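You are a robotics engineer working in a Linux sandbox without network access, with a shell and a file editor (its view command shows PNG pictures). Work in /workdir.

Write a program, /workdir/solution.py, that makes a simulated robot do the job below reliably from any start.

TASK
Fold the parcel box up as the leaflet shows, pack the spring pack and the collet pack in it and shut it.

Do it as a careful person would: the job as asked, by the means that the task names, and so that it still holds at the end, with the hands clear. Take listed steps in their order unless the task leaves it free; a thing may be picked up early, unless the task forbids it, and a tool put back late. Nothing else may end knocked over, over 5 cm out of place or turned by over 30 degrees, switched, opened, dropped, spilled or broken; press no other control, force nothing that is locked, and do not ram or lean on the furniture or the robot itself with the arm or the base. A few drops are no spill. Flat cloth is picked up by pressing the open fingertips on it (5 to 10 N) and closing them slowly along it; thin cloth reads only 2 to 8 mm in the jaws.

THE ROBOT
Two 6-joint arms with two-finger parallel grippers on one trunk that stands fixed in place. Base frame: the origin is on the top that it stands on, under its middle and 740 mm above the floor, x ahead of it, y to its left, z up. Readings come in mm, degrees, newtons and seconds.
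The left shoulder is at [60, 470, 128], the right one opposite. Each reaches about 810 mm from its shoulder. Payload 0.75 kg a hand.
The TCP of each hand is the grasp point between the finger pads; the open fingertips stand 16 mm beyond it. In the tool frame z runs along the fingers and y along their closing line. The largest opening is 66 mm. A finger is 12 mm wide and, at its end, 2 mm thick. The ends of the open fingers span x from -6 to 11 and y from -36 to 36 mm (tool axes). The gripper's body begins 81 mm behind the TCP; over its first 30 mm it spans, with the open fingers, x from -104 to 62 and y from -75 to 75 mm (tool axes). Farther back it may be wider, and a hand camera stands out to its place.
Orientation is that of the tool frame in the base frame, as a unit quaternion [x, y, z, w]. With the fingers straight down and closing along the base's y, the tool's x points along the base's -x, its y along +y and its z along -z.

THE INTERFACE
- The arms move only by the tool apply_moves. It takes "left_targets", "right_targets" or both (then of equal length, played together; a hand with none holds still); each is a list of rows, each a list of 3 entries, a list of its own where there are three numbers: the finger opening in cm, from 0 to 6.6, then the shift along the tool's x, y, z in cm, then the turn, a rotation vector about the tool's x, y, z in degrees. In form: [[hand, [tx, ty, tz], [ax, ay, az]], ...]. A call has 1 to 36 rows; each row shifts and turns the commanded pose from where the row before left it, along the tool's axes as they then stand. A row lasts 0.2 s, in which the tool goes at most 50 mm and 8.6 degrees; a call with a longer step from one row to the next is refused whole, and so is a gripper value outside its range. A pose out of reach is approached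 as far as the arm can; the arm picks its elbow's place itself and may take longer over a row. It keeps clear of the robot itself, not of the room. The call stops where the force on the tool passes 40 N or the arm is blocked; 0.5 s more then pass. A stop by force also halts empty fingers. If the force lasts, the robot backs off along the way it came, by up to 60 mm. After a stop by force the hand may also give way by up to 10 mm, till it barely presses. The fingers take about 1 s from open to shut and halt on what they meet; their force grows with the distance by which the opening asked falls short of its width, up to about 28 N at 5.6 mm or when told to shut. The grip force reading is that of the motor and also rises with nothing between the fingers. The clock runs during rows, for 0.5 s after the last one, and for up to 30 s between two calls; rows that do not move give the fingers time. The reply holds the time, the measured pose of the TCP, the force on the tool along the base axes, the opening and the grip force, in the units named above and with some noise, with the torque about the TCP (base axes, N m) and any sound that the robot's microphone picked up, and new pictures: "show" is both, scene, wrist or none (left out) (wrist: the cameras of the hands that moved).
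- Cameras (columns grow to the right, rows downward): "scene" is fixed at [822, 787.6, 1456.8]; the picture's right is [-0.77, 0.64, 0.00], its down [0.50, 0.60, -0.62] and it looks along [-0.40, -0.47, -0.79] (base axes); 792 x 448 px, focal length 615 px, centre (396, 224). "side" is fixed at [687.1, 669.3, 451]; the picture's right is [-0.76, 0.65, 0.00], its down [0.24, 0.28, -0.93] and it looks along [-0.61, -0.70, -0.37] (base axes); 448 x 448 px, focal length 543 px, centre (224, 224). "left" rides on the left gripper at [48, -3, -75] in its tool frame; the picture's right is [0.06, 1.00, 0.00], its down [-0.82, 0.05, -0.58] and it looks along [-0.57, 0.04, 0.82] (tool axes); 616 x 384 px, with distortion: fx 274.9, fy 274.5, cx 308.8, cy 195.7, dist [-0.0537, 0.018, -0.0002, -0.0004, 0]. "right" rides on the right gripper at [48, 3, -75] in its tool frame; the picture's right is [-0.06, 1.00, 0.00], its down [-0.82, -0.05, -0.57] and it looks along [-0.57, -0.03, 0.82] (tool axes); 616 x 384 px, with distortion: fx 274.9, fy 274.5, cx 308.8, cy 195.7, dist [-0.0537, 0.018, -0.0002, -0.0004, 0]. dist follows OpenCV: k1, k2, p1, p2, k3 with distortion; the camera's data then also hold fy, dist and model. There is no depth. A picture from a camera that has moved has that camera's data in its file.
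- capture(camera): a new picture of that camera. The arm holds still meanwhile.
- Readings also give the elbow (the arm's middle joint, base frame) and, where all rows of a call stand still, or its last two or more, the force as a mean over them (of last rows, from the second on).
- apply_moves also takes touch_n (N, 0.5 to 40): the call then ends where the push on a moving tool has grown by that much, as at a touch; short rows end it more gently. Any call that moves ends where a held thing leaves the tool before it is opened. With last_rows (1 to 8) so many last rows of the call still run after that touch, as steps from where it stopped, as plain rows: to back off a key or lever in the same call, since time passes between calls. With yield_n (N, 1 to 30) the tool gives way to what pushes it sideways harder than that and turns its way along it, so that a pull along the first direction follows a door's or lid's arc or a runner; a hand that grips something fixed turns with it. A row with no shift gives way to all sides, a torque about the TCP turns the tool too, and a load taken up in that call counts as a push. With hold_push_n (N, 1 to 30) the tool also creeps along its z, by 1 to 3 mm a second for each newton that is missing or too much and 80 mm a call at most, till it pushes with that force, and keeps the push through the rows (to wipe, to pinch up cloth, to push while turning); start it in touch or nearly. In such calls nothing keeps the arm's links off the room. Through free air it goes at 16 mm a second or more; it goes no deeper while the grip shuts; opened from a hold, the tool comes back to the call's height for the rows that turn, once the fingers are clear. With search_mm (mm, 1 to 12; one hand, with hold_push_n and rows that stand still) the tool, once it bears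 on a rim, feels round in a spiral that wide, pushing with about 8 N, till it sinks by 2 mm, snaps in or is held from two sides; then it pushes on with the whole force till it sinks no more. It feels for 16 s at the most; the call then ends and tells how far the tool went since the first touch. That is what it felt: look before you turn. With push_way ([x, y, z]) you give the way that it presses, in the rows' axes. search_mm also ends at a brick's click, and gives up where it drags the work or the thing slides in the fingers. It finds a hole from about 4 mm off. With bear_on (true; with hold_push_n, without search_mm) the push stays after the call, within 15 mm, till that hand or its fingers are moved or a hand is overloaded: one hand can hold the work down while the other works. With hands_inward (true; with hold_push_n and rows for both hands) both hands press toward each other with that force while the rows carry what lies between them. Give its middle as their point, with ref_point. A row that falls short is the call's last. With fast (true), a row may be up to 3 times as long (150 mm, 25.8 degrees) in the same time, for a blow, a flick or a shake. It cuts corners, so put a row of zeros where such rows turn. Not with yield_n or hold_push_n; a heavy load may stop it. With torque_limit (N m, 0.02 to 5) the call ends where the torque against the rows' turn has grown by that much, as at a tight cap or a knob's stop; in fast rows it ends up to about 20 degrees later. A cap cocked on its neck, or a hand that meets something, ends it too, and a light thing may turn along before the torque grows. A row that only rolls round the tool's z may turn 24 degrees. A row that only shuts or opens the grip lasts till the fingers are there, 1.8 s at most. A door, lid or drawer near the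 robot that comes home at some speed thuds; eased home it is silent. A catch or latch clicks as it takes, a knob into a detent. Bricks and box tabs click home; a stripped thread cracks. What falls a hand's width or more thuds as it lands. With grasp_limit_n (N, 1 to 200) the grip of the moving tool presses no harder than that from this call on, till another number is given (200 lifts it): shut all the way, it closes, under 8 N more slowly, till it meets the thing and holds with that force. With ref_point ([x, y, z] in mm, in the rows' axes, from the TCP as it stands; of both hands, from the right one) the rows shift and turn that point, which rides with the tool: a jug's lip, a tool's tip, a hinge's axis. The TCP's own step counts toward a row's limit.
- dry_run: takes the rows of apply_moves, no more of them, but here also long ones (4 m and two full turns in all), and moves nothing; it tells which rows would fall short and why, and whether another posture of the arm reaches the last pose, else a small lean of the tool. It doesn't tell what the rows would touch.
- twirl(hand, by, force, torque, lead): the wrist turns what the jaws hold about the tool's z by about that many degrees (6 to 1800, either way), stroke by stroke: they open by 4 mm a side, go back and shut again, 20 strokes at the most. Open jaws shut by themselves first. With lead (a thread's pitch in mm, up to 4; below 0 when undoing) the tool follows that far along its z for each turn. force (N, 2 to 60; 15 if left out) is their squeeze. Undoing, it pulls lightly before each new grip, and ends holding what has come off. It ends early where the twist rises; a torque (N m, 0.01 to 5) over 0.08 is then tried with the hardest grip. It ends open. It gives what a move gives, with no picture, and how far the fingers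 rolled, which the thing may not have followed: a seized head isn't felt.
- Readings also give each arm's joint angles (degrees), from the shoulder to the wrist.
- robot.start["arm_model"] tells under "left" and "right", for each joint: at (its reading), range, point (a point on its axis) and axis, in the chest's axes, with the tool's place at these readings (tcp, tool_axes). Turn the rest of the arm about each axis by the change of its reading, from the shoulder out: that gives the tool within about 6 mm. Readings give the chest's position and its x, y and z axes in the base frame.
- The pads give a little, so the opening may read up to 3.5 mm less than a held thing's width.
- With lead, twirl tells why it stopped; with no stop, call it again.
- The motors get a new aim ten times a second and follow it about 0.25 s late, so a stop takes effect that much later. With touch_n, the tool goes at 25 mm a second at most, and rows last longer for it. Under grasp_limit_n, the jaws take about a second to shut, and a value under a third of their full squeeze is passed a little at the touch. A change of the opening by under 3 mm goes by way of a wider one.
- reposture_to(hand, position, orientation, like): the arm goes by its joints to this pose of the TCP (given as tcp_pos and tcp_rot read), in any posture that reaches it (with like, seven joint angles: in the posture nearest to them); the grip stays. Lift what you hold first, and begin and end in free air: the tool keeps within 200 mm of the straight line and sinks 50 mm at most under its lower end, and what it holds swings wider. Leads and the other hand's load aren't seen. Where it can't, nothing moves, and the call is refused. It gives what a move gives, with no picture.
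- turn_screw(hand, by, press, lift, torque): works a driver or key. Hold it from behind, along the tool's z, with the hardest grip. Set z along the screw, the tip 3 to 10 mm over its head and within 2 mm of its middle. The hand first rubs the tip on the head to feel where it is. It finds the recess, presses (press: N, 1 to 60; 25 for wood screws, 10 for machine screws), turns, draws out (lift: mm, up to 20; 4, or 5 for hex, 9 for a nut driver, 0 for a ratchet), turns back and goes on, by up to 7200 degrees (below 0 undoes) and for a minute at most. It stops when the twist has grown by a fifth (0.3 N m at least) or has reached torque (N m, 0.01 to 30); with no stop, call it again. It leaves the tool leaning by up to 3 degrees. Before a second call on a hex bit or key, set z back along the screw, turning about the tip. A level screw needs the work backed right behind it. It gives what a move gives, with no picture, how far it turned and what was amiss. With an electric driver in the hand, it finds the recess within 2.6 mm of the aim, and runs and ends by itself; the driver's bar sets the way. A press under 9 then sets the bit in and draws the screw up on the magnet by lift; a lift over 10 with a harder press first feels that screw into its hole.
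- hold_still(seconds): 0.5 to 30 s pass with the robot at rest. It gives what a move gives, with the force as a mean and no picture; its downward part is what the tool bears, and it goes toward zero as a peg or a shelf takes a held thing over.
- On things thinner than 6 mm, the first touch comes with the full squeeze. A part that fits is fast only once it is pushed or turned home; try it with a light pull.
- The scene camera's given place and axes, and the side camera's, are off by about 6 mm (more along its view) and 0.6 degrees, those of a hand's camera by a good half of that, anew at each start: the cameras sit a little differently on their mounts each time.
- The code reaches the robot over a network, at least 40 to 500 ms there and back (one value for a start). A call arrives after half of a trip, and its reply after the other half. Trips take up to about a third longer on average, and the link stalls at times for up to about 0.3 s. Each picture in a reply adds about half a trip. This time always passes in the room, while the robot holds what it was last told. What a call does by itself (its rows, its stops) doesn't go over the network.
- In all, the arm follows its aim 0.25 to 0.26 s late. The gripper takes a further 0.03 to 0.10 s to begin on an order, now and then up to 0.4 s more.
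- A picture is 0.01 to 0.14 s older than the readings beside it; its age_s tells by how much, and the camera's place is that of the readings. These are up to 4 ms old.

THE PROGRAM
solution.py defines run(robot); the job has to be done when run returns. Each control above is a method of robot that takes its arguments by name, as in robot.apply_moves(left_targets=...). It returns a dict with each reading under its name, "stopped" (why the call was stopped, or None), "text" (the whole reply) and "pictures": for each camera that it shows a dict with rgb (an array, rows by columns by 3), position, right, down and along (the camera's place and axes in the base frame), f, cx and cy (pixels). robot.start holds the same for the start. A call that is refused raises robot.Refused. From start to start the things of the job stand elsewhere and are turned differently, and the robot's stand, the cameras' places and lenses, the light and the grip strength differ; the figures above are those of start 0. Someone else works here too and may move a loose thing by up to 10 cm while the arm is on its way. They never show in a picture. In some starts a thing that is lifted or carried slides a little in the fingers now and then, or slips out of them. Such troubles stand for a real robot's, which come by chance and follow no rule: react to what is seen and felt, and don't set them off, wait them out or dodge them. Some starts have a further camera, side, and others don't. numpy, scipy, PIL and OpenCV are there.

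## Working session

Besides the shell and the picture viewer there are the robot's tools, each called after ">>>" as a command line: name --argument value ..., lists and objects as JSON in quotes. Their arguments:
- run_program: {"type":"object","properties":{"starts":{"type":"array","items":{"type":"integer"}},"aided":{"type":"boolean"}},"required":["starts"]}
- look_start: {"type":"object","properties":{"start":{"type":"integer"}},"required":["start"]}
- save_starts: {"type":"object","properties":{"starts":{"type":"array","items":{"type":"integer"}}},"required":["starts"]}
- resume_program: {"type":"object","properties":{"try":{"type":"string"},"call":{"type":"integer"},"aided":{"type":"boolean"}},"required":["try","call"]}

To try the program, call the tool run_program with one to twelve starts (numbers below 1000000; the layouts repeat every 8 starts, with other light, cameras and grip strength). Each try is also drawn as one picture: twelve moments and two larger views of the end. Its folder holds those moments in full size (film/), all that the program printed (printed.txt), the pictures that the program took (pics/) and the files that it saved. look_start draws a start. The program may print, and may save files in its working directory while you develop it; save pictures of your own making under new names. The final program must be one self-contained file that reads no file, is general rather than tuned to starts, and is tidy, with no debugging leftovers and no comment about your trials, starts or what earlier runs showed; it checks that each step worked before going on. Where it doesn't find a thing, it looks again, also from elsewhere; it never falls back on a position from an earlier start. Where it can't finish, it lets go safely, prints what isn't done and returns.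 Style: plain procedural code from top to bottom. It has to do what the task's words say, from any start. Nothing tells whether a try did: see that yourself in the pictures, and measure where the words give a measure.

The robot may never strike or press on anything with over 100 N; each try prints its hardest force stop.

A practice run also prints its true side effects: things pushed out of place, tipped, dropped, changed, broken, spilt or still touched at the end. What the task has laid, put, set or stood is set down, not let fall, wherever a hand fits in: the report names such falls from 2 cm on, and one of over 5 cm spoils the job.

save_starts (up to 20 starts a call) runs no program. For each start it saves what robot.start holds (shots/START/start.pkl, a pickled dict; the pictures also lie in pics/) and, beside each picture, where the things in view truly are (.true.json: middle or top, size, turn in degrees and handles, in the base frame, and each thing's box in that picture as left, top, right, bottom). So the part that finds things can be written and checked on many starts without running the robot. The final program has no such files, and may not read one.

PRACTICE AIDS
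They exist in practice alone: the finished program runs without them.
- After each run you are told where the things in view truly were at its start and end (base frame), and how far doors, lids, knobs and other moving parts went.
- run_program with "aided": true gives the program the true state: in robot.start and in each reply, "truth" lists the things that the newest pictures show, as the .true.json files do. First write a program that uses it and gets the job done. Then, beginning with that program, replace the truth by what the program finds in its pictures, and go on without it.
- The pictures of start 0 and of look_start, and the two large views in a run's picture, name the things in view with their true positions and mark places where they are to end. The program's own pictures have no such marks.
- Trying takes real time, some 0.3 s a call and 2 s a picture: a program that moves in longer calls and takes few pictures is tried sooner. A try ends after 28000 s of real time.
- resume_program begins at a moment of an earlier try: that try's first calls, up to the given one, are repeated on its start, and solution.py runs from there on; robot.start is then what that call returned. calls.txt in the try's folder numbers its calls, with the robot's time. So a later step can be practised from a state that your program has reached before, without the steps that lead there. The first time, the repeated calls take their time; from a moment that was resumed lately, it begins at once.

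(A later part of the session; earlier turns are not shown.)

>>> run_program --starts '[100,101,102,103,104,105,106,107,108,109,110,111]' --aided true

```text
start 100: the program ran to its end; ended at 120 s after 46 calls; force stops 0; side effects: none; picture: runs/055_start100/film.png
truly, at the start (base frame, mm): parcel box middle [203.0, -36.0, 2.0], turned -164.0 degrees; spring pack middle [49.0, 296.0, 9.0], turned 148.0 degrees; parcel box inside top [203.0, -37.0, 3.0], turned -164.0 degrees; collet pack middle [267.0, 272.0, 9.0], turned 178.0 degrees; parcel box lid flap middle [302.0, -376.0, 2.0], turned to 0.0 degrees (shut 90.0, open 0.0); parcel box left lid wing middle [375.0, -241.0, 2.0], turned to 0.0 degrees (shut 90.0, open 0.0); parcel box lid middle [270.0, -267.0, 2.0], turned to -0.0 degrees (shut 90.0, open 0.0); parcel box right lid wing middle [168.0, -301.0, 2.0], turned to 0.0 degrees (shut 90.0, open 0.0); parcel box left back ear middle [350.0, -120.0, 2.0], turned to 0.0 degrees (shut 90.0, open 0.0); parcel box back wall middle [237.0, -154.0, 2.0], turned to -0.0 degrees (shut 90.0, open 0.0); parcel box right back ear middle [124.0, -186.0, 2.0], turned to 0.0 degrees (shut 90.0, open 0.0); parcel box left front ear middle [282.0, 115.0, 2.0], turned to -0.0 degrees (shut 90.0, open 0.0)
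truly, at the end (base frame, mm): parcel box middle [203.0, -35.0, 2.0], turned -164.0 degrees; spring pack middle [215.0, -68.0, 12.0], turned -163.0 degrees; parcel box inside top [203.0, -37.0, 3.0], turned -164.0 degrees; collet pack middle [194.0, -4.0, 12.0], turned -163.0 degrees; parcel box inner wall middle [152.0, 140.0, 2.0], turned to -0.0 degrees (shut 90.0, open 0.0); parcel box wall top middle [160.0, 112.0, 2.0], turned to -0.0 degrees (shut 90.0, open 0.0); parcel box lid middle [270.0, -267.0, 2.0], turned to -0.0 degrees (shut 90.0, open 0.0); parcel box front wall middle [169.0, 83.0, 2.0], turned to 0.0 degrees (shut 90.0, open 0.0); parcel box back wall middle [237.0, -154.0, 2.0], turned to 0.0 degrees (shut 90.0, open 0.0); parcel box left lid wing middle [375.0, -240.0, 2.0], turned to 0.0 degrees (shut 90.0, open 0.0); parcel box left front ear middle [282.0, 115.0, 2.0], turned to -0.0 degrees (shut 90.0, open 0.0); parcel box left back ear middle [350.0, -120.0, 2.0], turned to 0.0 degrees (shut 90.0, open 0.0); parcel box right lid wing middle [168.0, -301.0, 2.0], turned to 0.0 degrees (shut 90.0, open 0.0); parcel box right front ear middle [55.0, 49.0, 2.0], turned to -0.0 degrees (shut 90.0, open 0.0); parcel box right back ear middle [124.0, -186.0, 2.0], turned to 0.0 degrees (shut 90.0, open 0.0); parcel box lid flap middle [302.0, -376.0, 2.0], turned to -0.0 degrees (shut 90.0, open 0.0)
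truly, parts that move: parcel box lid flap turns from 90 (shut) to 0 (open) degrees: 0 at the start, 0 to 0 on the way, -0 at the end; parcel box left lid wing turns from 90 (shut) to 0 (open) degrees: 0 at the start, 0 to 0 on the way, 0 at the end; parcel box lid turns from 90 (shut) to 0 (open) degrees: -0 at the start, -0 to -0 on the way, -0 at the end; parcel box right lid wing turns from 90 (shut) to 0 (open) degrees: 0 at the start, 0 to 0 on the way, 0 at the end; parcel box left back ear turns from 90 (shut) to 0 (open) degrees: 0 at the start, 0 to 0 on the way, 0 at the end; parcel box back wall turns from 90 (shut) to 0 (open) degrees: -0 at the start, -0 to -0 on the way, 0 at the end; parcel box right back ear turns from 90 (shut) to 0 (open) degrees: 0 at the start, 0 to 0 on the way, 0 at the end; parcel box left front ear turns from 90 (shut) to 0 (open) degrees: -0 at the start, -0 to -0 on the way, -0 at the end
DONE

start 101: the program ran to its end; ended at 150 s after 53 calls; force stops 0; side effects: none; picture: runs/055_start101/film.png
truly, at the start (base frame, mm): parcel box middle [212.0, 14.0, 2.0], turned -169.0 degrees; spring pack middle [4.0, 331.0, 9.0], turned 149.0 degrees; parcel box inside top [212.0, 12.0, 3.0], turned -169.0 degrees; collet pack middle [189.0, 345.0, 9.0], turned -164.0 degrees; parcel box left side middle [328.0, 36.0, 2.0], turned to 0.0 degrees (shut 90.0, open 0.0); parcel box left back ear middle [351.0, -84.0, 2.0], turned to 0.0 degrees (shut 90.0, open 0.0); parcel box back wall middle [235.0, -107.0, 2.0], turned to -0.0 degrees (shut 90.0, open 0.0); parcel box left front ear middle [304.0, 157.0, 2.0], turned to -0.0 degrees (shut 90.0, open 0.0); parcel box front wall middle [188.0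, 135.0, 2.0], turned to -0.0 degrees (shut 90.0, open 0.0); parcel box right side middle [96.0, -9.0, 2.0], turned to 0.0 degrees (shut 90.0, open 0.0); parcel box wall top middle [182.0, 164.0, 2.0], turned to -0.0 degrees (shut 90.0, open 0.0); parcel box right back ear middle [119.0, -129.0, 2.0], turned to 0.0 degrees (shut 90.0, open 0.0); parcel box left lid wing middle [364.0, -206.0, 2.0], turned to 0.0 degrees (shut 90.0, open 0.0); parcel box lid middle [258.0, -223.0, 2.0], turned to 0.0 degrees (shut 90.0, open 0.0); parcel box inner wall middle [177.0, 193.0, 2.0], turned to -0.0 degrees (shut 90.0, open 0.0); parcel box right front ear middle [72.0, 111.0, 2.0], turned to -0.0 degrees (shut 90.0, open 0.0)
truly, at the end (base frame, mm): parcel box middle [222.0, 5.0, 2.0], turned -171.0 degrees; spring pack middle [218.0, -21.0, 12.0], turned -169.0 degrees; parcel box inside top [223.0, 3.0, 3.0], turned -171.0 degrees; collet pack middle [218.0, 37.0, 12.0], turned -171.0 degrees; parcel box inner wall middle [193.0, 185.0, 2.0], turned to -0.0 degrees (shut 90.0, open 0.0); parcel box wall top middle [198.0, 156.0, 2.0], turned to -0.0 degrees (shut 90.0, open 0.0); parcel box lid middle [261.0, -234.0, 2.0], turned to -0.0 degrees (shut 90.0, open 0.0); parcel box front wall middle [202.0, 126.0, 2.0], turned to 0.0 degrees (shut 90.0, open 0.0); parcel box back wall middle [242.0, -117.0, 2.0], turned to 0.0 degrees (shut 90.0, open 0.0); parcel box left lid wing middle [368.0, -220.0, 2.0], turned to -0.0 degrees (shut 90.0, open 0.0); parcel box left front ear middle [319.0, 144.0, 2.0], turned to 0.0 degrees (shut 90.0, open 0.0); parcel box left back ear middle [359.0, -97.0, 2.0], turned to 0.0 degrees (shut 90.0, open 0.0); parcel box right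 lid wing middle [155.0, -254.0, 2.0], turned to 0.0 degrees (shut 90.0, open 0.0); parcel box right front ear middle [86.0, 106.0, 2.0], turned to 0.0 degrees (shut 90.0, open 0.0); parcel box right back ear middle [126.0, -135.0, 2.0], turned to 0.0 degrees (shut 90.0, open 0.0); parcel box lid flap middle [279.0, -346.0, 2.0], turned to 0.0 degrees (shut 90.0, open 0.0)
truly, parts that move: parcel box left side turns from 90 (shut) to 0 (open) degrees: 0 at the start, 0 to 0 on the way, 0 at the end; parcel box left back ear turns from 90 (shut) to 0 (open) degrees: 0 at the start, 0 to 0 on the way, 0 at the end; parcel box back wall turns from 90 (shut) to 0 (open) degrees: -0 at the start, -0 to -0 on the way, 0 at the end; parcel box left front ear turns from 90 (shut) to 0 (open) degrees: -0 at the start, -0 to -0 on the way, 0 at the end; parcel box front wall turns from 90 (shut) to 0 (open) degrees: -0 at the start, -0 to -0 on the way, 0 at the end; parcel box right side turns from 90 (shut) to 0 (open) degrees: 0 at the start, 0 to 0 on the way, 0 at the end; parcel box wall top turns from 90 (shut) to 0 (open) degrees: -0 at the start, -0 to -0 on the way, -0 at the end; parcel box right back ear turns from 90 (shut) to 0 (open) degrees: 0 at the start, 0 to 0 on the way, 0 at the end
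DONE

start 102: the program ran to its end; ended at 159 s after 63 calls; force stops 0; side effects: none; picture: runs/055_start102/film.png
truly, at the start (base frame, mm): parcel box middle [201.0, 37.0, 2.0], turned -166.0 degrees; spring pack middle [-2.0, 275.0, 9.0], turned 139.0 degrees; parcel box inside top [202.0, 35.0, 3.0], turned -166.0 degrees; collet pack middle [223.0, 327.0, 9.0], turned 151.0 degrees; parcel box lid flap middle [285.0, -308.0, 2.0], turned to 0.0 degrees (shut 90.0, open 0.0); parcel box left front ear middle [287.0, 184.0, 2.0], turned to -0.0 degrees (shut 90.0, open 0.0); parcel box inner wall middle [158.0, 214.0, 2.0], turned to -0.0 degrees (shut 90.0, open 0.0); parcel box wall top middle [165.0, 186.0, 2.0], turned to -0.0 degrees (shut 90.0, open 0.0); parcel box front wall middle [172.0, 157.0, 2.0], turned to -0.0 degrees (shut 90.0, open 0.0); parcel box left lid wing middle [364.0, -175.0, 2.0], turned to 0.0 degrees (shut 90.0, open 0.0); parcel box lid middle [259.0, -197.0, 2.0], turned to 0.0 degrees (shut 90.0, open 0.0); parcel box left side middle [316.0, 65.0, 2.0], turned to 0.0 degrees (shut 90.0, open 0.0); parcel box right lid wing middle [155.0, -226.0, 2.0], turned to 0.0 degrees (shut 90.0, open 0.0); parcel box right front ear middle [57.0, 128.0, 2.0], turned to -0.0 degrees (shut 90.0, open 0.0)
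truly, at the end (base frame, mm): parcel box middle [215.0, 1.0, 2.0], turned -167.0 degrees; spring pack middle [211.0, -2.0, 12.0], turned -166.0 degrees; parcel box inside top [215.0, -1.0, 3.0], turned -167.0 degrees; collet pack middle [209.0, 33.0, 24.0], turned -166.0 degrees; parcel box inner wall middle [173.0, 178.0, 2.0], turned to -0.0 degrees (shut 90.0, open 0.0); parcel box wall top middle [179.0, 150.0, 2.0], turned to -0.0 degrees (shut 90.0, open 0.0); parcel box lid middle [270.0, -234.0, 2.0], turned to -0.0 degrees (shut 90.0, open 0.0); parcel box front wall middle [186.0, 121.0, 2.0], turned to 0.0 degrees (shut 90.0, open 0.0); parcel box back wall middle [243.0, -119.0, 2.0], turned to 0.0 degrees (shut 90.0, open 0.0); parcel box left lid wing middle [376.0, -213.0, 2.0], turned to 0.0 degrees (shut 90.0, open 0.0); parcel box left front ear middle [301.0, 147.0, 2.0], turned to 0.1 degrees (shut 90.0, open 0.0); parcel box left back ear middle [358.0, -92.0, 2.0], turned to 0.1 degrees (shut 90.0, open 0.0); parcel box right lid wing middle [166.0, -262.0, 2.0], turned to 0.0 degrees (shut 90.0, open 0.0); parcel box right front ear middle [72.0, 93.0, 2.0], turned to 0.0 degrees (shut 90.0, open 0.0); parcel box right back ear middle [128.0, -146.0, 2.0], turned to 0.0 degrees (shut 90.0, open 0.0); parcel box lid flap middle [296.0, -345.0, 2.0], turned to 0.0 degrees (shut 90.0, open 0.0)
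truly, parts that move: parcel box lid flap turns from 90 (shut) to 0 (open) degrees: 0 at the start, 0 to 0 on the way, 0 at the end; parcel box left front ear turns from 90 (shut) to 0 (open) degrees: -0 at the start, -0 to 0.1 on the way, 0.1 at the end; parcel box inner wall turns from 90 (shut) to 0 (open) degrees: -0 at the start, -0 to -0 on the way, -0 at the end; parcel box wall top turns from 90 (shut) to 0 (open) degrees: -0 at the start, -0 to -0 on the way, -0 at the end; parcel box front wall turns from 90 (shut) to 0 (open) degrees: -0 at the start, -0 to 0.1 on the way, 0 at the end; parcel box left lid wing turns from 90 (shut) to 0 (open) degrees: 0 at the start, 0 to 0 on the way, 0 at the end; parcel box lid turns from 90 (shut) to 0 (open) degrees: 0 at the start, 0 to 0 on the way, -0 at the end; parcel box left side turns from 90 (shut) to 0 (open) degrees: 0 at the start, 0 to 0 on the way, 0 at the end
Trouble with the spring pack: the left hand's grip reads 0.2 mm.
DONE

start 103: the program ran to its end; ended at 209 s after 95 calls; force stops 0; side effects: none; picture: runs/055_start103/film.png
truly, at the start (base frame, mm): parcel box middle [158.0, 7.0, 2.0], turned -3.0 degrees; spring pack middle [270.0, -292.0, 9.0], turned -15.0 degrees; parcel box inside top [158.0, 8.0, 3.0], turned -3.0 degrees; collet pack middle [35.0, -340.0, 9.0], turned 22.0 degrees; parcel box lid flap middle [173.0, 361.0, 2.0], turned to 0.0 degrees (shut 90.0, open 0.0); parcel box right lid wing middle [276.0, 246.0, 2.0], turned to 0.0 degrees (shut 90.0, open 0.0); parcel box lid middle [168.0, 248.0, 2.0], turned to 0.0 degrees (shut 90.0, open 0.0); parcel box right back ear middle [281.0, 124.0, 2.0], turned to 0.0 degrees (shut 90.0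, open 0.0); parcel box left lid wing middle [61.0, 256.0, 2.0], turned to 0.0 degrees (shut 90.0, open 0.0)
truly, at the end (base frame, mm): parcel box middle [158.0, 7.0, 2.0], turned -3.0 degrees; spring pack middle [160.0, 40.0, 12.0], turned -3.0 degrees; parcel box inside top [158.0, 8.0, 3.0], turned -3.0 degrees; collet pack middle [26.0, -438.0, 9.0], turned 16.0 degrees; parcel box inner wall middle [150.0, -176.0, 2.0], turned to -0.0 degrees (shut 90.0, open 0.0); parcel box wall top middle [151.0, -146.0, 2.0], turned to -0.0 degrees (shut 90.0, open 0.0); parcel box lid middle [168.0, 248.0, 2.0], turned to -0.0 degrees (shut 90.0, open 0.0); parcel box front wall middle [152.0, -116.0, 2.0], turned to -0.0 degrees (shut 90.0, open 0.0); parcel box back wall middle [163.0, 130.0, 2.0], turned to 0.0 degrees (shut 90.0, open 0.0); parcel box right lid wing middle [276.0, 246.0, 2.0], turned to 0.0 degrees (shut 90.0, open 0.0); parcel box right front ear middle [270.0, -121.0, 2.0], turned to -0.0 degrees (shut 90.0, open 0.0); parcel box right back ear middle [281.0, 124.0, 2.0], turned to 0.0 degrees (shut 90.0, open 0.0); parcel box left lid wing middle [61.0, 256.0, 2.0], turned to 0.0 degrees (shut 90.0, open 0.0); parcel box left front ear middle [34.0, -111.0, 2.0], turned to -0.0 degrees (shut 90.0, open 0.0); parcel box left back ear middle [45.0, 134.0, 2.0], turned to 0.0 degrees (shut 90.0, open 0.0); parcel box lid flap middle [173.0, 361.0, 2.0], turned to -0.0 degrees (shut 90.0, open 0.0)
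truly, parts that move: parcel box lid flap turns from 90 (shut) to 0 (open) degrees: 0 at the start, 0 to 0 on the way, -0 at the end; parcel box right lid wing turns from 90 (shut) to 0 (open) degrees: 0 at the start, 0 to 0 on the way, 0 at the end; parcel box lid turns from 90 (shut) to 0 (open) degrees: 0 at the start, 0 to 0 on the way, -0 at the end; parcel box right back ear turns from 90 (shut) to 0 (open) degrees: 0 at the start, 0 to 0 on the way, 0 at the end; parcel box left lid wing turns from 90 (shut) to 0 (open) degrees: 0 at the start, 0 to 0 on the way, 0 at the end; parcel box inner wall turns from 90 (shut) to 0 (open) degrees: -0 at the start, -0 to -0 on the way, -0 at the end; parcel box back wall turns from 90 (shut) to 0 (open) degrees: -0 at the start, -0 to -0 on the way, 0 at the end; parcel box wall top turns from 90 (shut) to 0 (open) degrees: -0 at the start, -0 to -0 on the way, -0 at the end
Trouble with the collet pack: the collet pack is not where it was drawn to.
Trouble with the collet pack: the collet pack is not to be seen.
Trouble with the collet pack: the collet pack is not to be seen.
Trouble with the collet pack: the collet pack is not to be seen.
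STUCK the collet pack keeps going wrong

start 104: the program ran to its end; ended at 128 s after 46 calls; force stops 0; side effects: none; picture: runs/055_start104/film.png
truly, at the start (base frame, mm): parcel box middle [166.0, -2.0, 2.0], turned 174.0 degrees; spring pack middle [79.0, 306.0, 9.0], turned -155.0 degrees; parcel box inside top [165.0, -4.0, 3.0], turned 174.0 degrees; collet pack middle [217.0, 252.0, 9.0], turned 161.0 degrees; parcel box left side middle [283.0, -14.0, 2.0], turned to 0.0 degrees (shut 90.0, open 0.0); parcel box left front ear middle [295.0, 108.0, 2.0], turned to -0.0 degrees (shut 90.0, open 0.0); parcel box left back ear middle [271.0, -136.0, 2.0], turned to 0.0 degrees (shut 90.0, open 0.0); parcel box front wall middle [178.0, 121.0, 2.0], turned to -0.0 degrees (shut 90.0, open 0.0); parcel box back wall middle [153.0, -125.0, 2.0], turned to -0.0 degrees (shut 90.0, open 0.0); parcel box wall top middle [181.0, 150.0, 2.0], turned to -0.0 degrees (shut 90.0, open 0.0); parcel box inner wall middle [184.0, 180.0, 2.0], turned to -0.0 degrees (shut 90.0, open 0.0); parcel box right side middle [48.0, 10.0, 2.0], turned to 0.0 degrees (shut 90.0, open 0.0); parcel box left lid wing middle [249.0, -256.0, 2.0], turned to 0.0 degrees (shut 90.0, open 0.0); parcel box right front ear middle [60.0, 132.0, 2.0], turned to -0.0 degrees (shut 90.0, open 0.0); parcel box right back ear middle [36.0, -112.0, 2.0], turned to 0.0 degrees (shut 90.0, open 0.0); parcel box lid middle [142.0, -242.0, 2.0], turned to 0.0 degrees (shut 90.0, open 0.0)
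truly, at the end (base frame, mm): parcel box middle [166.0, -2.0, 2.0], turned 174.0 degrees; spring pack middle [164.0, -35.0, 12.0], turned 174.0 degrees; parcel box inside top [165.0, -4.0, 3.0], turned 174.0 degrees; collet pack middle [168.0, 31.0, 12.0], turned 175.0 degrees; parcel box inner wall middle [184.0, 180.0, 2.0], turned to -0.0 degrees (shut 90.0, open 0.0); parcel box wall top middle [181.0, 150.0, 2.0], turned to -0.0 degrees (shut 90.0, open 0.0); parcel box lid middle [142.0, -242.0, 2.0], turned to -0.0 degrees (shut 90.0, open 0.0); parcel box front wall middle [178.0, 121.0, 2.0], turned to 0.0 degrees (shut 90.0, open 0.0); parcel box back wall middle [153.0, -125.0, 2.0], turned to 0.0 degrees (shut 90.0, open 0.0); parcel box left lid wing middle [249.0, -256.0, 2.0], turned to 0.0 degrees (shut 90.0, open 0.0); parcel box left front ear middle [295.0, 108.0, 2.0], turned to -0.0 degrees (shut 90.0, open 0.0); parcel box left back ear middle [271.0, -136.0, 2.0], turned to 0.0 degrees (shut 90.0, open 0.0); parcel box right lid wing middle [34.0, -235.0, 2.0], turned to 0.0 degrees (shut 90.0, open 0.0); parcel box right front ear middle [60.0, 132.0, 2.0], turned to -0.0 degrees (shut 90.0, open 0.0); parcel box right back ear middle [36.0, -112.0, 2.0], turned to 0.0 degrees (shut 90.0, open 0.0); parcel box lid flap middle [130.0, -355.0, 2.0], turned to 0.0 degrees (shut 90.0, open 0.0)
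truly, parts that move: parcel box left side turns from 90 (shut) to 0 (open) degrees: 0 at the start, 0 to 0 on the way, 0 at the end; parcel box left front ear turns from 90 (shut) to 0 (open) degrees: -0 at the start, -0 to -0 on the way, -0 at the end; parcel box left back ear turns from 90 (shut) to 0 (open) degrees: 0 at the start, 0 to 0 on the way, 0 at the end; parcel box front wall turns from 90 (shut) to 0 (open) degrees: -0 at the start, -0 to -0 on the way, 0 at the end; parcel box back wall turns from 90 (shut) to 0 (open) degrees: -0 at the start, -0 to -0 on the way, 0 at the end; parcel box wall top turns from 90 (shut) to 0 (open) degrees: -0 at the start, -0 to -0 on the way, -0 at the end; parcel box inner wall turns from 90 (shut) to 0 (open) degrees: -0 at the start, -0 to -0 on the way, -0 at the end; parcel box right side turns from 90 (shut) to 0 (open) degrees: 0 at the start, 0 to 0 on the way, 0 at the end
DONE

start 105: the program ran to its end; ended at 119 s after 46 calls; force stops 0; side effects: none; picture: runs/055_start105/film.png
truly, at the start (base frame, mm): parcel box middle [255.0, -3.0, 2.0], turned -167.0 degrees; spring pack middle [13.0, 286.0, 9.0], turned 165.0 degrees; parcel box inside top [255.0, -5.0, 3.0], turned -167.0 degrees; collet pack middle [231.0, 302.0, 9.0], turned -177.0 degrees; parcel box lid flap middle [337.0, -348.0, 2.0], turned to 0.0 degrees (shut 90.0, open 0.0); parcel box lid middle [311.0, -238.0, 2.0], turned to 0.0 degrees (shut 90.0, open 0.0); parcel box left lid wing middle [417.0, -216.0, 2.0], turned to 0.0 degrees (shut 90.0, open 0.0); parcel box inner wall middle [212.0, 174.0, 2.0], turned to -0.0 degrees (shut 90.0, open 0.0); parcel box left front ear middle [341.0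, 144.0, 2.0], turned to -0.0 degrees (shut 90.0, open 0.0); parcel box right lid wing middle [207.0, -266.0, 2.0], turned to 0.0 degrees (shut 90.0, open 0.0); parcel box wall top middle [219.0, 146.0, 2.0], turned to -0.0 degrees (shut 90.0, open 0.0); parcel box front wall middle [226.0, 117.0, 2.0], turned to -0.0 degrees (shut 90.0, open 0.0); parcel box back wall middle [283.0, -123.0, 2.0], turned to -0.0 degrees (shut 90.0, open 0.0); parcel box right front ear middle [111.0, 89.0, 2.0], turned to -0.0 degrees (shut 90.0, open 0.0); parcel box left back ear middle [398.0, -95.0, 2.0], turned to 0.0 degrees (shut 90.0, open 0.0); parcel box left side middle [370.0, 24.0, 2.0], turned to 0.0 degrees (shut 90.0, open 0.0)
truly, at the end (base frame, mm): parcel box middle [255.0, -3.0, 2.0], turned -167.0 degrees; spring pack middle [264.0, -34.0, 12.0], turned -167.0 degrees; parcel box inside top [255.0, -5.0, 3.0], turned -167.0 degrees; collet pack middle [248.0, 29.0, 12.0], turned -166.0 degrees; parcel box inner wall middle [212.0, 174.0, 2.0], turned to -0.0 degrees (shut 90.0, open 0.0); parcel box lid middle [311.0, -238.0, 2.0], turned to -0.0 degrees (shut 90.0, open 0.0); parcel box wall top middle [219.0, 146.0, 2.0], turned to -0.0 degrees (shut 90.0, open 0.0); parcel box back wall middle [283.0, -123.0, 2.0], turned to 0.0 degrees (shut 90.0, open 0.0); parcel box front wall middle [226.0, 117.0, 2.0], turned to 0.0 degrees (shut 90.0, open 0.0); parcel box left lid wing middle [417.0, -216.0, 2.0], turned to -0.0 degrees (shut 90.0, open 0.0); parcel box left back ear middle [398.0, -95.0, 2.0], turned to 0.0 degrees (shut 90.0, open 0.0); parcel box left front ear middle [341.0, 144.0, 2.0], turned to 0.0 degrees (shut 90.0, open 0.0); parcel box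 right lid wing middle [207.0, -266.0, 2.0], turned to 0.0 degrees (shut 90.0, open 0.0); parcel box right back ear middle [169.0, -150.0, 2.0], turned to 0.0 degrees (shut 90.0, open 0.0); parcel box right front ear middle [111.0, 89.0, 2.0], turned to 0.0 degrees (shut 90.0, open 0.0); parcel box lid flap middle [337.0, -348.0, 2.0], turned to 0.0 degrees (shut 90.0, open 0.0)
truly, parts that move: parcel box lid flap turns from 90 (shut) to 0 (open) degrees: 0 at the start, 0 to 0 on the way, 0 at the end; parcel box lid turns from 90 (shut) to 0 (open) degrees: 0 at the start, 0 to 0 on the way, -0 at the end; parcel box left lid wing turns from 90 (shut) to 0 (open) degrees: 0 at the start, 0 to 0 on the way, -0 at the end; parcel box inner wall turns from 90 (shut) to 0 (open) degrees: -0 at the start, -0 to -0 on the way, -0 at the end; parcel box left front ear turns from 90 (shut) to 0 (open) degrees: -0 at the start, -0 to -0 on the way, 0 at the end; parcel box right lid wing turns from 90 (shut) to 0 (open) degrees: 0 at the start, 0 to 0 on the way, 0 at the end; parcel box wall top turns from 90 (shut) to 0 (open) degrees: -0 at the start, -0 to -0 on the way, -0 at the end; parcel box front wall turns from 90 (shut) to 0 (open) degrees: -0 at the start, -0 to -0 on the way, 0 at the end
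DONE

start 106: the program ran to its end; ended at 109 s after 39 calls; force stops 0; side effects: none; picture: runs/055_start106/film.png
truly, at the start (base frame, mm): parcel box middle [190.0, -6.0, 2.0], turned 177.0 degrees; spring pack middle [42.0, 240.0, 9.0], turned -176.0 degrees; parcel box inside top [190.0, -8.0, 3.0], turned 177.0 degrees; collet pack middle [198.0, 307.0, 9.0], turned -153.0 degrees; parcel box left lid wing middle [284.0, -257.0, 2.0], turned to 0.0 degrees (shut 90.0, open 0.0); parcel box lid flap middle [170.0, -360.0, 2.0], turned to 0.0 degrees (shut 90.0, open 0.0); parcel box inner wall middle [201.0, 176.0, 2.0], turned to -0.0 degrees (shut 90.0, open 0.0); parcel box wall top middle [199.0, 147.0, 2.0], turned to -0.0 degrees (shut 90.0, open 0.0); parcel box left front ear middle [315.0, 110.0, 2.0], turned to -0.0 degrees (shut 90.0, open 0.0); parcel box front wall middle [197.0, 117.0, 2.0], turned to -0.0 degrees (shut 90.0, open 0.0); parcel box lid middle [176.0, -247.0, 2.0], turned to 0.0 degrees (shut 90.0, open 0.0); parcel box left back ear middle [301.0, -135.0, 2.0], turned to 0.0 degrees (shut 90.0, open 0.0); parcel box right front ear middle [79.0, 123.0, 2.0], turned to -0.0 degrees (shut 90.0, open 0.0); parcel box right lid wing middle [68.0, -244.0, 2.0], turned to 0.0 degrees (shut 90.0, open 0.0)
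truly, at the end (base frame, mm): parcel box middle [190.0, -6.0, 2.0], turned 177.0 degrees; spring pack middle [188.0, -38.0, 12.0], turned 177.0 degrees; parcel box inside top [190.0, -8.0, 3.0], turned 177.0 degrees; collet pack middle [193.0, 27.0, 12.0], turned 177.0 degrees; parcel box inner wall middle [201.0, 176.0, 2.0], turned to -0.0 degrees (shut 90.0, open 0.0); parcel box wall top middle [199.0, 147.0, 2.0], turned to -0.0 degrees (shut 90.0, open 0.0); parcel box lid middle [176.0, -247.0, 2.0], turned to -0.0 degrees (shut 90.0, open 0.0); parcel box front wall middle [197.0, 117.0, 2.0], turned to 0.0 degrees (shut 90.0, open 0.0); parcel box back wall middle [183.0, -129.0, 2.0], turned to 0.0 degrees (shut 90.0, open 0.0); parcel box left lid wing middle [284.0, -257.0, 2.0], turned to 0.0 degrees (shut 90.0, open 0.0); parcel box left front ear middle [315.0, 110.0, 2.0], turned to 0.0 degrees (shut 90.0, open 0.0); parcel box left back ear middle [301.0, -135.0, 2.0], turned to 0.0 degrees (shut 90.0, open 0.0); parcel box right lid wing middle [68.0, -244.0, 2.0], turned to 0.0 degrees (shut 90.0, open 0.0); parcel box right front ear middle [79.0, 123.0, 2.0], turned to -0.0 degrees (shut 90.0, open 0.0); parcel box right back ear middle [65.0, -122.0, 2.0], turned to 0.0 degrees (shut 90.0, open 0.0); parcel box lid flap middle [170.0, -360.0, 2.0], turned to 0.0 degrees (shut 90.0, open 0.0)
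truly, parts that move: parcel box left lid wing turns from 90 (shut) to 0 (open) degrees: 0 at the start, 0 to 0 on the way, 0 at the end; parcel box lid flap turns from 90 (shut) to 0 (open) degrees: 0 at the start, 0 to 0 on the way, 0 at the end; parcel box inner wall turns from 90 (shut) to 0 (open) degrees: -0 at the start, -0 to -0 on the way, -0 at the end; parcel box wall top turns from 90 (shut) to 0 (open) degrees: -0 at the start, -0 to -0 on the way, -0 at the end; parcel box left front ear turns from 90 (shut) to 0 (open) degrees: -0 at the start, -0 to -0 on the way, 0 at the end; parcel box front wall turns from 90 (shut) to 0 (open) degrees: -0 at the start, -0 to -0 on the way, 0 at the end; parcel box lid turns from 90 (shut) to 0 (open) degrees: 0 at the start, 0 to 0 on the way, -0 at the end; parcel box left back ear turns from 90 (shut) to 0 (open) degrees: 0 at the start, 0 to 0 on the way, 0 at the end
DONE

start 107: the program ran to its end; ended at 166 s after 53 calls; force stops 0; side effects: none; picture: runs/055_start107/film.png
truly, at the start (base frame, mm): parcel box middle [211.0, -2.0, 2.0], turned 173.0 degrees; spring pack middle [67.0, 313.0, 9.0], turned -155.0 degrees; parcel box inside top [210.0, -4.0, 3.0], turned 173.0 degrees; collet pack middle [200.0, 322.0, 9.0], turned -144.0 degrees; parcel box left lid wing middle [287.0, -258.0, 2.0], turned to 0.0 degrees (shut 90.0, open 0.0); parcel box lid flap middle [166.0, -354.0, 2.0], turned to 0.0 degrees (shut 90.0, open 0.0); parcel box lid middle [180.0, -241.0, 2.0], turned to 0.0 degrees (shut 90.0, open 0.0); parcel box left back ear middle [312.0, -138.0, 2.0], turned to 0.0 degrees (shut 90.0, open 0.0); parcel box inner wall middle [234.0, 179.0, 2.0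], turned to -0.0 degrees (shut 90.0, open 0.0); parcel box back wall middle [195.0, -124.0, 2.0], turned to -0.0 degrees (shut 90.0, open 0.0); parcel box right lid wing middle [73.0, -231.0, 2.0], turned to 0.0 degrees (shut 90.0, open 0.0)
truly, at the end (base frame, mm): parcel box middle [211.0, -2.0, 2.0], turned 173.0 degrees; spring pack middle [204.0, -36.0, 12.0], turned 172.0 degrees; parcel box inside top [210.0, -4.0, 3.0], turned 173.0 degrees; collet pack middle [215.0, 30.0, 12.0], turned 174.0 degrees; parcel box inner wall middle [234.0, 179.0, 2.0], turned to -0.0 degrees (shut 90.0, open 0.0); parcel box wall top middle [230.0, 150.0, 2.0], turned to -0.0 degrees (shut 90.0, open 0.0); parcel box lid middle [180.0, -241.0, 2.0], turned to -0.0 degrees (shut 90.0, open 0.0); parcel box front wall middle [226.0, 120.0, 2.0], turned to 0.0 degrees (shut 90.0, open 0.0); parcel box back wall middle [195.0, -124.0, 2.0], turned to 0.0 degrees (shut 90.0, open 0.0); parcel box left lid wing middle [287.0, -258.0, 2.0], turned to 0.0 degrees (shut 90.0, open 0.0); parcel box left front ear middle [343.0, 105.0, 2.0], turned to 0.0 degrees (shut 90.0, open 0.0); parcel box left back ear middle [312.0, -138.0, 2.0], turned to 0.0 degrees (shut 90.0, open 0.0); parcel box right lid wing middle [73.0, -231.0, 2.0], turned to 0.0 degrees (shut 90.0, open 0.0); parcel box right front ear middle [109.0, 134.0, 2.0], turned to 0.0 degrees (shut 90.0, open 0.0); parcel box right back ear middle [78.0, -109.0, 2.0], turned to 0.0 degrees (shut 90.0, open 0.0); parcel box lid flap middle [166.0, -354.0, 2.0], turned to 0.0 degrees (shut 90.0, open 0.0)
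truly, parts that move: parcel box left lid wing turns from 90 (shut) to 0 (open) degrees: 0 at the start, 0 to 0 on the way, 0 at the end; parcel box lid flap turns from 90 (shut) to 0 (open) degrees: 0 at the start, 0 to 0 on the way, 0 at the end; parcel box lid turns from 90 (shut) to 0 (open) degrees: 0 at the start, 0 to 0 on the way, -0 at the end; parcel box left back ear turns from 90 (shut) to 0 (open) degrees: 0 at the start, 0 to 0 on the way, 0 at the end; parcel box inner wall turns from 90 (shut) to 0 (open) degrees: -0 at the start, -0 to -0 on the way, -0 at the end; parcel box back wall turns from 90 (shut) to 0 (open) degrees: -0 at the start, -0 to -0 on the way, 0 at the end; parcel box right lid wing turns from 90 (shut) to 0 (open) degrees: 0 at the start, 0 to 0 on the way, 0 at the end; parcel box wall top turns from 90 (shut) to 0 (open) degrees: -0 at the start, -0 to -0 on the way, -0 at the end
DONE

start 108: the program ran to its end; ended at 121 s after 46 calls; force stops 0; side effects: none; picture: runs/055_start108/film.png
truly, at the start (base frame, mm): parcel box middle [203.0, -36.0, 2.0], turned -164.0 degrees; spring pack middle [49.0, 296.0, 9.0], turned 148.0 degrees; parcel box inside top [203.0, -37.0, 3.0], turned -164.0 degrees; collet pack middle [267.0, 272.0, 9.0], turned 178.0 degrees; parcel box left side middle [316.0, -3.0, 2.0], turned to 0.0 degrees (shut 90.0, open 0.0); parcel box left front ear middle [282.0, 115.0, 2.0], turned to -0.0 degrees (shut 90.0, open 0.0); parcel box front wall middle [169.0, 83.0, 2.0], turned to -0.0 degrees (shut 90.0, open 0.0); parcel box left back ear middle [350.0, -120.0, 2.0], turned to 0.0 degrees (shut 90.0, open 0.0); parcel box wall top middle [160.0, 111.0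, 2.0], turned to -0.0 degrees (shut 90.0, open 0.0); parcel box back wall middle [237.0, -154.0, 2.0], turned to -0.0 degrees (shut 90.0, open 0.0); parcel box inner wall middle [152.0, 140.0, 2.0], turned to -0.0 degrees (shut 90.0, open 0.0); parcel box right side middle [89.0, -69.0, 2.0], turned to 0.0 degrees (shut 90.0, open 0.0); parcel box right front ear middle [55.0, 49.0, 2.0], turned to -0.0 degrees (shut 90.0, open 0.0); parcel box right back ear middle [124.0, -186.0, 2.0], turned to 0.0 degrees (shut 90.0, open 0.0); parcel box left lid wing middle [375.0, -241.0, 2.0], turned to 0.0 degrees (shut 90.0, open 0.0); parcel box lid middle [270.0, -267.0, 2.0], turned to -0.0 degrees (shut 90.0, open 0.0)
truly, at the end (base frame, mm): parcel box middle [203.0, -36.0, 2.0], turned -164.0 degrees; spring pack middle [213.0, -69.0, 12.0], turned -163.0 degrees; parcel box inside top [203.0, -37.0, 3.0], turned -164.0 degrees; collet pack middle [193.0, -6.0, 12.0], turned -164.0 degrees; parcel box inner wall middle [152.0, 140.0, 2.0], turned to -0.0 degrees (shut 90.0, open 0.0); parcel box wall top middle [160.0, 111.0, 2.0], turned to -0.0 degrees (shut 90.0, open 0.0); parcel box lid middle [270.0, -267.0, 2.0], turned to -0.0 degrees (shut 90.0, open 0.0); parcel box back wall middle [237.0, -154.0, 2.0], turned to 0.0 degrees (shut 90.0, open 0.0); parcel box front wall middle [169.0, 83.0, 2.0], turned to 0.0 degrees (shut 90.0, open 0.0); parcel box left lid wing middle [375.0, -241.0, 2.0], turned to -0.0 degrees (shut 90.0, open 0.0); parcel box left back ear middle [350.0, -120.0, 2.0], turned to 0.0 degrees (shut 90.0, open 0.0); parcel box left front ear middle [282.0, 115.0, 2.0], turned to 0.0 degrees (shut 90.0, open 0.0); parcel box right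 lid wing middle [168.0, -301.0, 2.0], turned to 0.0 degrees (shut 90.0, open 0.0); parcel box right front ear middle [55.0, 49.0, 2.0], turned to -0.0 degrees (shut 90.0, open 0.0); parcel box right back ear middle [124.0, -186.0, 2.0], turned to 0.0 degrees (shut 90.0, open 0.0); parcel box lid flap middle [302.0, -376.0, 2.0], turned to 0.0 degrees (shut 90.0, open 0.0)
truly, parts that move: parcel box left side turns from 90 (shut) to 0 (open) degrees: 0 at the start, 0 to 0 on the way, 0 at the end; parcel box left front ear turns from 90 (shut) to 0 (open) degrees: -0 at the start, -0 to -0 on the way, 0 at the end; parcel box front wall turns from 90 (shut) to 0 (open) degrees: -0 at the start, -0 to -0 on the way, 0 at the end; parcel box left back ear turns from 90 (shut) to 0 (open) degrees: 0 at the start, 0 to 0 on the way, 0 at the end; parcel box wall top turns from 90 (shut) to 0 (open) degrees: -0 at the start, -0 to -0 on the way, -0 at the end; parcel box back wall turns from 90 (shut) to 0 (open) degrees: -0 at the start, -0 to -0 on the way, 0 at the end; parcel box inner wall turns from 90 (shut) to 0 (open) degrees: -0 at the start, -0 to -0 on the way, -0 at the end; parcel box right side turns from 90 (shut) to 0 (open) degrees: 0 at the start, 0 to 0 on the way, 0 at the end
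DONE

start 109: the program ran to its end; ended at 138 s after 53 calls; force stops 0; side effects: none; picture: runs/055_start109/film.png
truly, at the start (base frame, mm): parcel box middle [212.0, 14.0, 2.0], turned -169.0 degrees; spring pack middle [4.0, 331.0, 9.0], turned 149.0 degrees; parcel box inside top [212.0, 12.0, 3.0], turned -169.0 degrees; collet pack middle [189.0, 345.0, 9.0], turned -164.0 degrees; parcel box lid flap middle [280.0, -334.0, 2.0], turned to 0.0 degrees (shut 90.0, open 0.0); parcel box left lid wing middle [364.0, -206.0, 2.0], turned to 0.0 degrees (shut 90.0, open 0.0); parcel box left front ear middle [304.0, 157.0, 2.0], turned to -0.0 degrees (shut 90.0, open 0.0); parcel box lid middle [258.0, -223.0, 2.0], turned to 0.0 degrees (shut 90.0, open 0.0); parcel box inner wall middle [177.0, 193.0, 2.0], turned to -0.0 degrees (shut 90.0, open 0.0); parcel box wall top middle [182.0, 164.0, 2.0], turned to -0.0 degrees (shut 90.0, open 0.0); parcel box front wall middle [188.0, 135.0, 2.0], turned to -0.0 degrees (shut 90.0, open 0.0); parcel box right lid wing middle [153.0, -247.0, 2.0], turned to 0.0 degrees (shut 90.0, open 0.0); parcel box left side middle [328.0, 36.0, 2.0], turned to 0.0 degrees (shut 90.0, open 0.0); parcel box left back ear middle [351.0, -84.0, 2.0], turned to 0.0 degrees (shut 90.0, open 0.0); parcel box right front ear middle [72.0, 111.0, 2.0], turned to -0.0 degrees (shut 90.0, open 0.0); parcel box back wall middle [235.0, -107.0, 2.0], turned to -0.0 degrees (shut 90.0, open 0.0)
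truly, at the end (base frame, mm): parcel box middle [222.0, 3.0, 2.0], turned -170.0 degrees; spring pack middle [218.0, -26.0, 12.0], turned -170.0 degrees; parcel box inside top [222.0, 1.0, 3.0], turned -170.0 degrees; collet pack middle [216.0, 32.0, 12.0], turned -170.0 degrees; parcel box inner wall middle [191.0, 183.0, 2.0], turned to -0.0 degrees (shut 90.0, open 0.0); parcel box wall top middle [196.0, 154.0, 2.0], turned to -0.0 degrees (shut 90.0, open 0.0); parcel box lid middle [263.0, -235.0, 2.0], turned to -0.0 degrees (shut 90.0, open 0.0); parcel box front wall middle [201.0, 124.0, 2.0], turned to 0.0 degrees (shut 90.0, open 0.0); parcel box back wall middle [243.0, -119.0, 2.0], turned to 0.0 degrees (shut 90.0, open 0.0); parcel box left lid wing middle [370.0, -220.0, 2.0], turned to -0.0 degrees (shut 90.0, open 0.0); parcel box left front ear middle [318.0, 143.0, 2.0], turned to 0.0 degrees (shut 90.0, open 0.0); parcel box left back ear middle [359.0, -98.0, 2.0], turned to 0.0 degrees (shut 90.0, open 0.0); parcel box right lid wing middle [157.0, -257.0, 2.0], turned to 0.0 degrees (shut 90.0, open 0.0); parcel box right front ear middle [85.0, 104.0, 2.0], turned to 0.0 degrees (shut 90.0, open 0.0); parcel box right back ear middle [126.0, -138.0, 2.0], turned to 0.0 degrees (shut 90.0, open 0.0); parcel box lid flap middle [282.0, -347.0, 2.0], turned to 0.0 degrees (shut 90.0, open 0.0)
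truly, parts that move: parcel box lid flap turns from 90 (shut) to 0 (open) degrees: 0 at the start, 0 to 0 on the way, 0 at the end; parcel box left lid wing turns from 90 (shut) to 0 (open) degrees: 0 at the start, 0 to 0 on the way, -0 at the end; parcel box left front ear turns from 90 (shut) to 0 (open) degrees: -0 at the start, -0 to -0 on the way, 0 at the end; parcel box lid turns from 90 (shut) to 0 (open) degrees: 0 at the start, 0 to 0 on the way, -0 at the end; parcel box inner wall turns from 90 (shut) to 0 (open) degrees: -0 at the start, -0 to -0 on the way, -0 at the end; parcel box wall top turns from 90 (shut) to 0 (open) degrees: -0 at the start, -0 to -0 on the way, -0 at the end; parcel box front wall turns from 90 (shut) to 0 (open) degrees: -0 at the start, -0 to -0 on the way, 0 at the end; parcel box right lid wing turns from 90 (shut) to 0 (open) degrees: 0 at the start, 0 to 0 on the way, 0 at the end
DONE

start 110: the program ran to its end; ended at 274 s after 124 calls; force stops 1, the hardest at 60 N; side effects: none; picture: runs/055_start110/film.png
truly, at the start (base frame, mm): parcel box middle [201.0, 37.0, 2.0], turned -166.0 degrees; spring pack middle [-2.0, 275.0, 9.0], turned 139.0 degrees; parcel box inside top [202.0, 35.0, 3.0], turned -166.0 degrees; collet pack middle [223.0, 327.0, 9.0], turned 151.0 degrees; parcel box lid flap middle [285.0, -308.0, 2.0], turned to 0.0 degrees (shut 90.0, open 0.0); parcel box left lid wing middle [364.0, -175.0, 2.0], turned to 0.0 degrees (shut 90.0, open 0.0); parcel box lid middle [259.0, -197.0, 2.0], turned to 0.0 degrees (shut 90.0, open 0.0); parcel box left front ear middle [287.0, 184.0, 2.0], turned to -0.0 degrees (shut 90.0, open 0.0); parcel box inner wall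 middle [158.0, 214.0, 2.0], turned to -0.0 degrees (shut 90.0, open 0.0); parcel box right lid wing middle [155.0, -226.0, 2.0], turned to 0.0 degrees (shut 90.0, open 0.0); parcel box wall top middle [165.0, 186.0, 2.0], turned to -0.0 degrees (shut 90.0, open 0.0); parcel box front wall middle [172.0, 157.0, 2.0], turned to -0.0 degrees (shut 90.0, open 0.0)
truly, at the end (base frame, mm): parcel box middle [218.0, -3.0, 2.0], turned -166.0 degrees; spring pack middle [215.0, -7.0, 12.0], turned -165.0 degrees; parcel box inside top [218.0, -4.0, 3.0], turned -166.0 degrees; collet pack middle [212.0, 25.0, 26.0], turned -165.0 degrees; parcel box inner wall middle [174.0, 174.0, 2.0], turned to -0.0 degrees (shut 90.0, open 0.0); parcel box wall top middle [181.0, 146.0, 2.0], turned to -0.0 degrees (shut 90.0, open 0.0); parcel box lid middle [276.0, -237.0, 2.0], turned to -0.0 degrees (shut 90.0, open 0.0); parcel box front wall middle [188.0, 117.0, 2.0], turned to 0.4 degrees (shut 90.0, open 0.0); parcel box back wall middle [248.0, -122.0, 2.0], turned to 0.0 degrees (shut 90.0, open 0.0); parcel box left lid wing middle [382.0, -214.0, 2.0], turned to 0.0 degrees (shut 90.0, open 0.0); parcel box left front ear middle [303.0, 145.0, 2.0], turned to 0.3 degrees (shut 90.0, open 0.0); parcel box left back ear middle [362.0, -93.0, 2.0], turned to 0.3 degrees (shut 90.0, open 0.0); parcel box right lid wing middle [172.0, -266.0, 2.0], turned to 0.0 degrees (shut 90.0, open 0.0); parcel box right front ear middle [74.0, 88.0, 2.0], turned to 0.3 degrees (shut 90.0, open 0.0); parcel box right back ear middle [133.0, -150.0, 2.0], turned to 0.3 degrees (shut 90.0, open 0.0); parcel box lid flap middle [303.0, -347.0, 2.0], turned to 0.0 degrees (shut 90.0, open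 0.0)
truly, parts that move: parcel box lid flap turns from 90 (shut) to 0 (open) degrees: 0 at the start, 0 to 0 on the way, 0 at the end; parcel box left lid wing turns from 90 (shut) to 0 (open) degrees: 0 at the start, 0 to 0 on the way, 0 at the end; parcel box lid turns from 90 (shut) to 0 (open) degrees: 0 at the start, 0 to 0 on the way, -0 at the end; parcel box left front ear turns from 90 (shut) to 0 (open) degrees: -0 at the start, -0 to 0.3 on the way, 0.3 at the end; parcel box inner wall turns from 90 (shut) to 0 (open) degrees: -0 at the start, -0 to -0 on the way, -0 at the end; parcel box right lid wing turns from 90 (shut) to 0 (open) degrees: 0 at the start, 0 to 0 on the way, 0 at the end; parcel box wall top turns from 90 (shut) to 0 (open) degrees: -0 at the start, -0 to -0 on the way, -0 at the end; parcel box front wall turns from 90 (shut) to 0 (open) degrees: -0 at the start, -0 to 0.4 on the way, 0.4 at the end
STOP stopped in row 4 (left hand): the force on the tool passed its limit at 60 N (the readings are from after the stop); the commanded pose is now the measured one []
Trouble with the spring pack: stopped in row 4 (left hand): the force on the tool passed its limit at 60 N (the readings are from after the stop); the commanded pose is now the measured one.
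ASTRAY right (np.float64(6.445191017051492), np.float64(0.831489430343057))
Trouble with the collet pack: the collet pack is not in the box.
Trouble with the collet pack: the collet pack is not to be seen.
Trouble with the collet pack: the left hand's grip reads 17.7 mm.
Trouble with the collet pack: the collet pack is not to be seen.
STUCK the collet pack keeps going wrong

start 111: the program ran to its end; ended at 121 s after 46 calls; force stops 0; side effects: none; picture: runs/055_start111/film.png
truly, at the start (base frame, mm): parcel box middle [158.0, 7.0, 2.0], turned -3.0 degrees; spring pack middle [270.0, -292.0, 9.0], turned -15.0 degrees; parcel box inside top [158.0, 8.0, 3.0], turned -3.0 degrees; collet pack middle [35.0, -340.0, 9.0], turned 22.0 degrees; parcel box lid flap middle [173.0, 361.0, 2.0], turned to 0.0 degrees (shut 90.0, open 0.0); parcel box right lid wing middle [276.0, 246.0, 2.0], turned to 0.0 degrees (shut 90.0, open 0.0); parcel box lid middle [168.0, 248.0, 2.0], turned to 0.0 degrees (shut 90.0, open 0.0); parcel box right back ear middle [281.0, 124.0, 2.0], turned to 0.0 degrees (shut 90.0, open 0.0); parcel box left lid wing middle [61.0, 256.0, 2.0], turned to 0.0 degrees (shut 90.0, open 0.0)
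truly, at the end (base frame, mm): parcel box middle [158.0, 7.0, 2.0], turned -3.0 degrees; spring pack middle [159.0, 40.0, 12.0], turned -3.0 degrees; parcel box inside top [158.0, 8.0, 3.0], turned -3.0 degrees; collet pack middle [156.0, -26.0, 12.0], turned -3.0 degrees; parcel box inner wall middle [150.0, -176.0, 2.0], turned to -0.0 degrees (shut 90.0, open 0.0); parcel box wall top middle [151.0, -146.0, 2.0], turned to -0.0 degrees (shut 90.0, open 0.0); parcel box lid middle [168.0, 248.0, 2.0], turned to -0.0 degrees (shut 90.0, open 0.0); parcel box front wall middle [152.0, -116.0, 2.0], turned to 0.0 degrees (shut 90.0, open 0.0); parcel box back wall middle [163.0, 130.0, 2.0], turned to 0.0 degrees (shut 90.0, open 0.0); parcel box right lid wing middle [276.0, 246.0, 2.0], turned to 0.0 degrees (shut 90.0, open 0.0); parcel box right front ear middle [270.0, -121.0, 2.0], turned to 0.0 degrees (shut 90.0, open 0.0); parcel box right back ear middle [281.0, 124.0, 2.0], turned to 0.0 degrees (shut 90.0, open 0.0); parcel box left lid wing middle [61.0, 256.0, 2.0], turned to 0.0 degrees (shut 90.0, open 0.0); parcel box left front ear middle [34.0, -111.0, 2.0], turned to 0.0 degrees (shut 90.0, open 0.0); parcel box left back ear middle [45.0, 134.0, 2.0], turned to 0.0 degrees (shut 90.0, open 0.0); parcel box lid flap middle [173.0, 361.0, 2.0], turned to -0.0 degrees (shut 90.0, open 0.0)
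truly, parts that move: parcel box lid flap turns from 90 (shut) to 0 (open) degrees: 0 at the start, 0 to 0 on the way, -0 at the end; parcel box right lid wing turns from 90 (shut) to 0 (open) degrees: 0 at the start, 0 to 0 on the way, 0 at the end; parcel box lid turns from 90 (shut) to 0 (open) degrees: 0 at the start, 0 to 0 on the way, -0 at the end; parcel box right back ear turns from 90 (shut) to 0 (open) degrees: 0 at the start, 0 to 0 on the way, 0 at the end; parcel box left lid wing turns from 90 (shut) to 0 (open) degrees: 0 at the start, 0 to 0 on the way, 0 at the end; parcel box inner wall turns from 90 (shut) to 0 (open) degrees: -0 at the start, -0 to -0 on the way, -0 at the end; parcel box back wall turns from 90 (shut) to 0 (open) degrees: -0 at the start, -0 to -0 on the way, 0 at the end; parcel box wall top turns from 90 (shut) to 0 (open) degrees: -0 at the start, -0 to -0 on the way, -0 at the end
DONE
```

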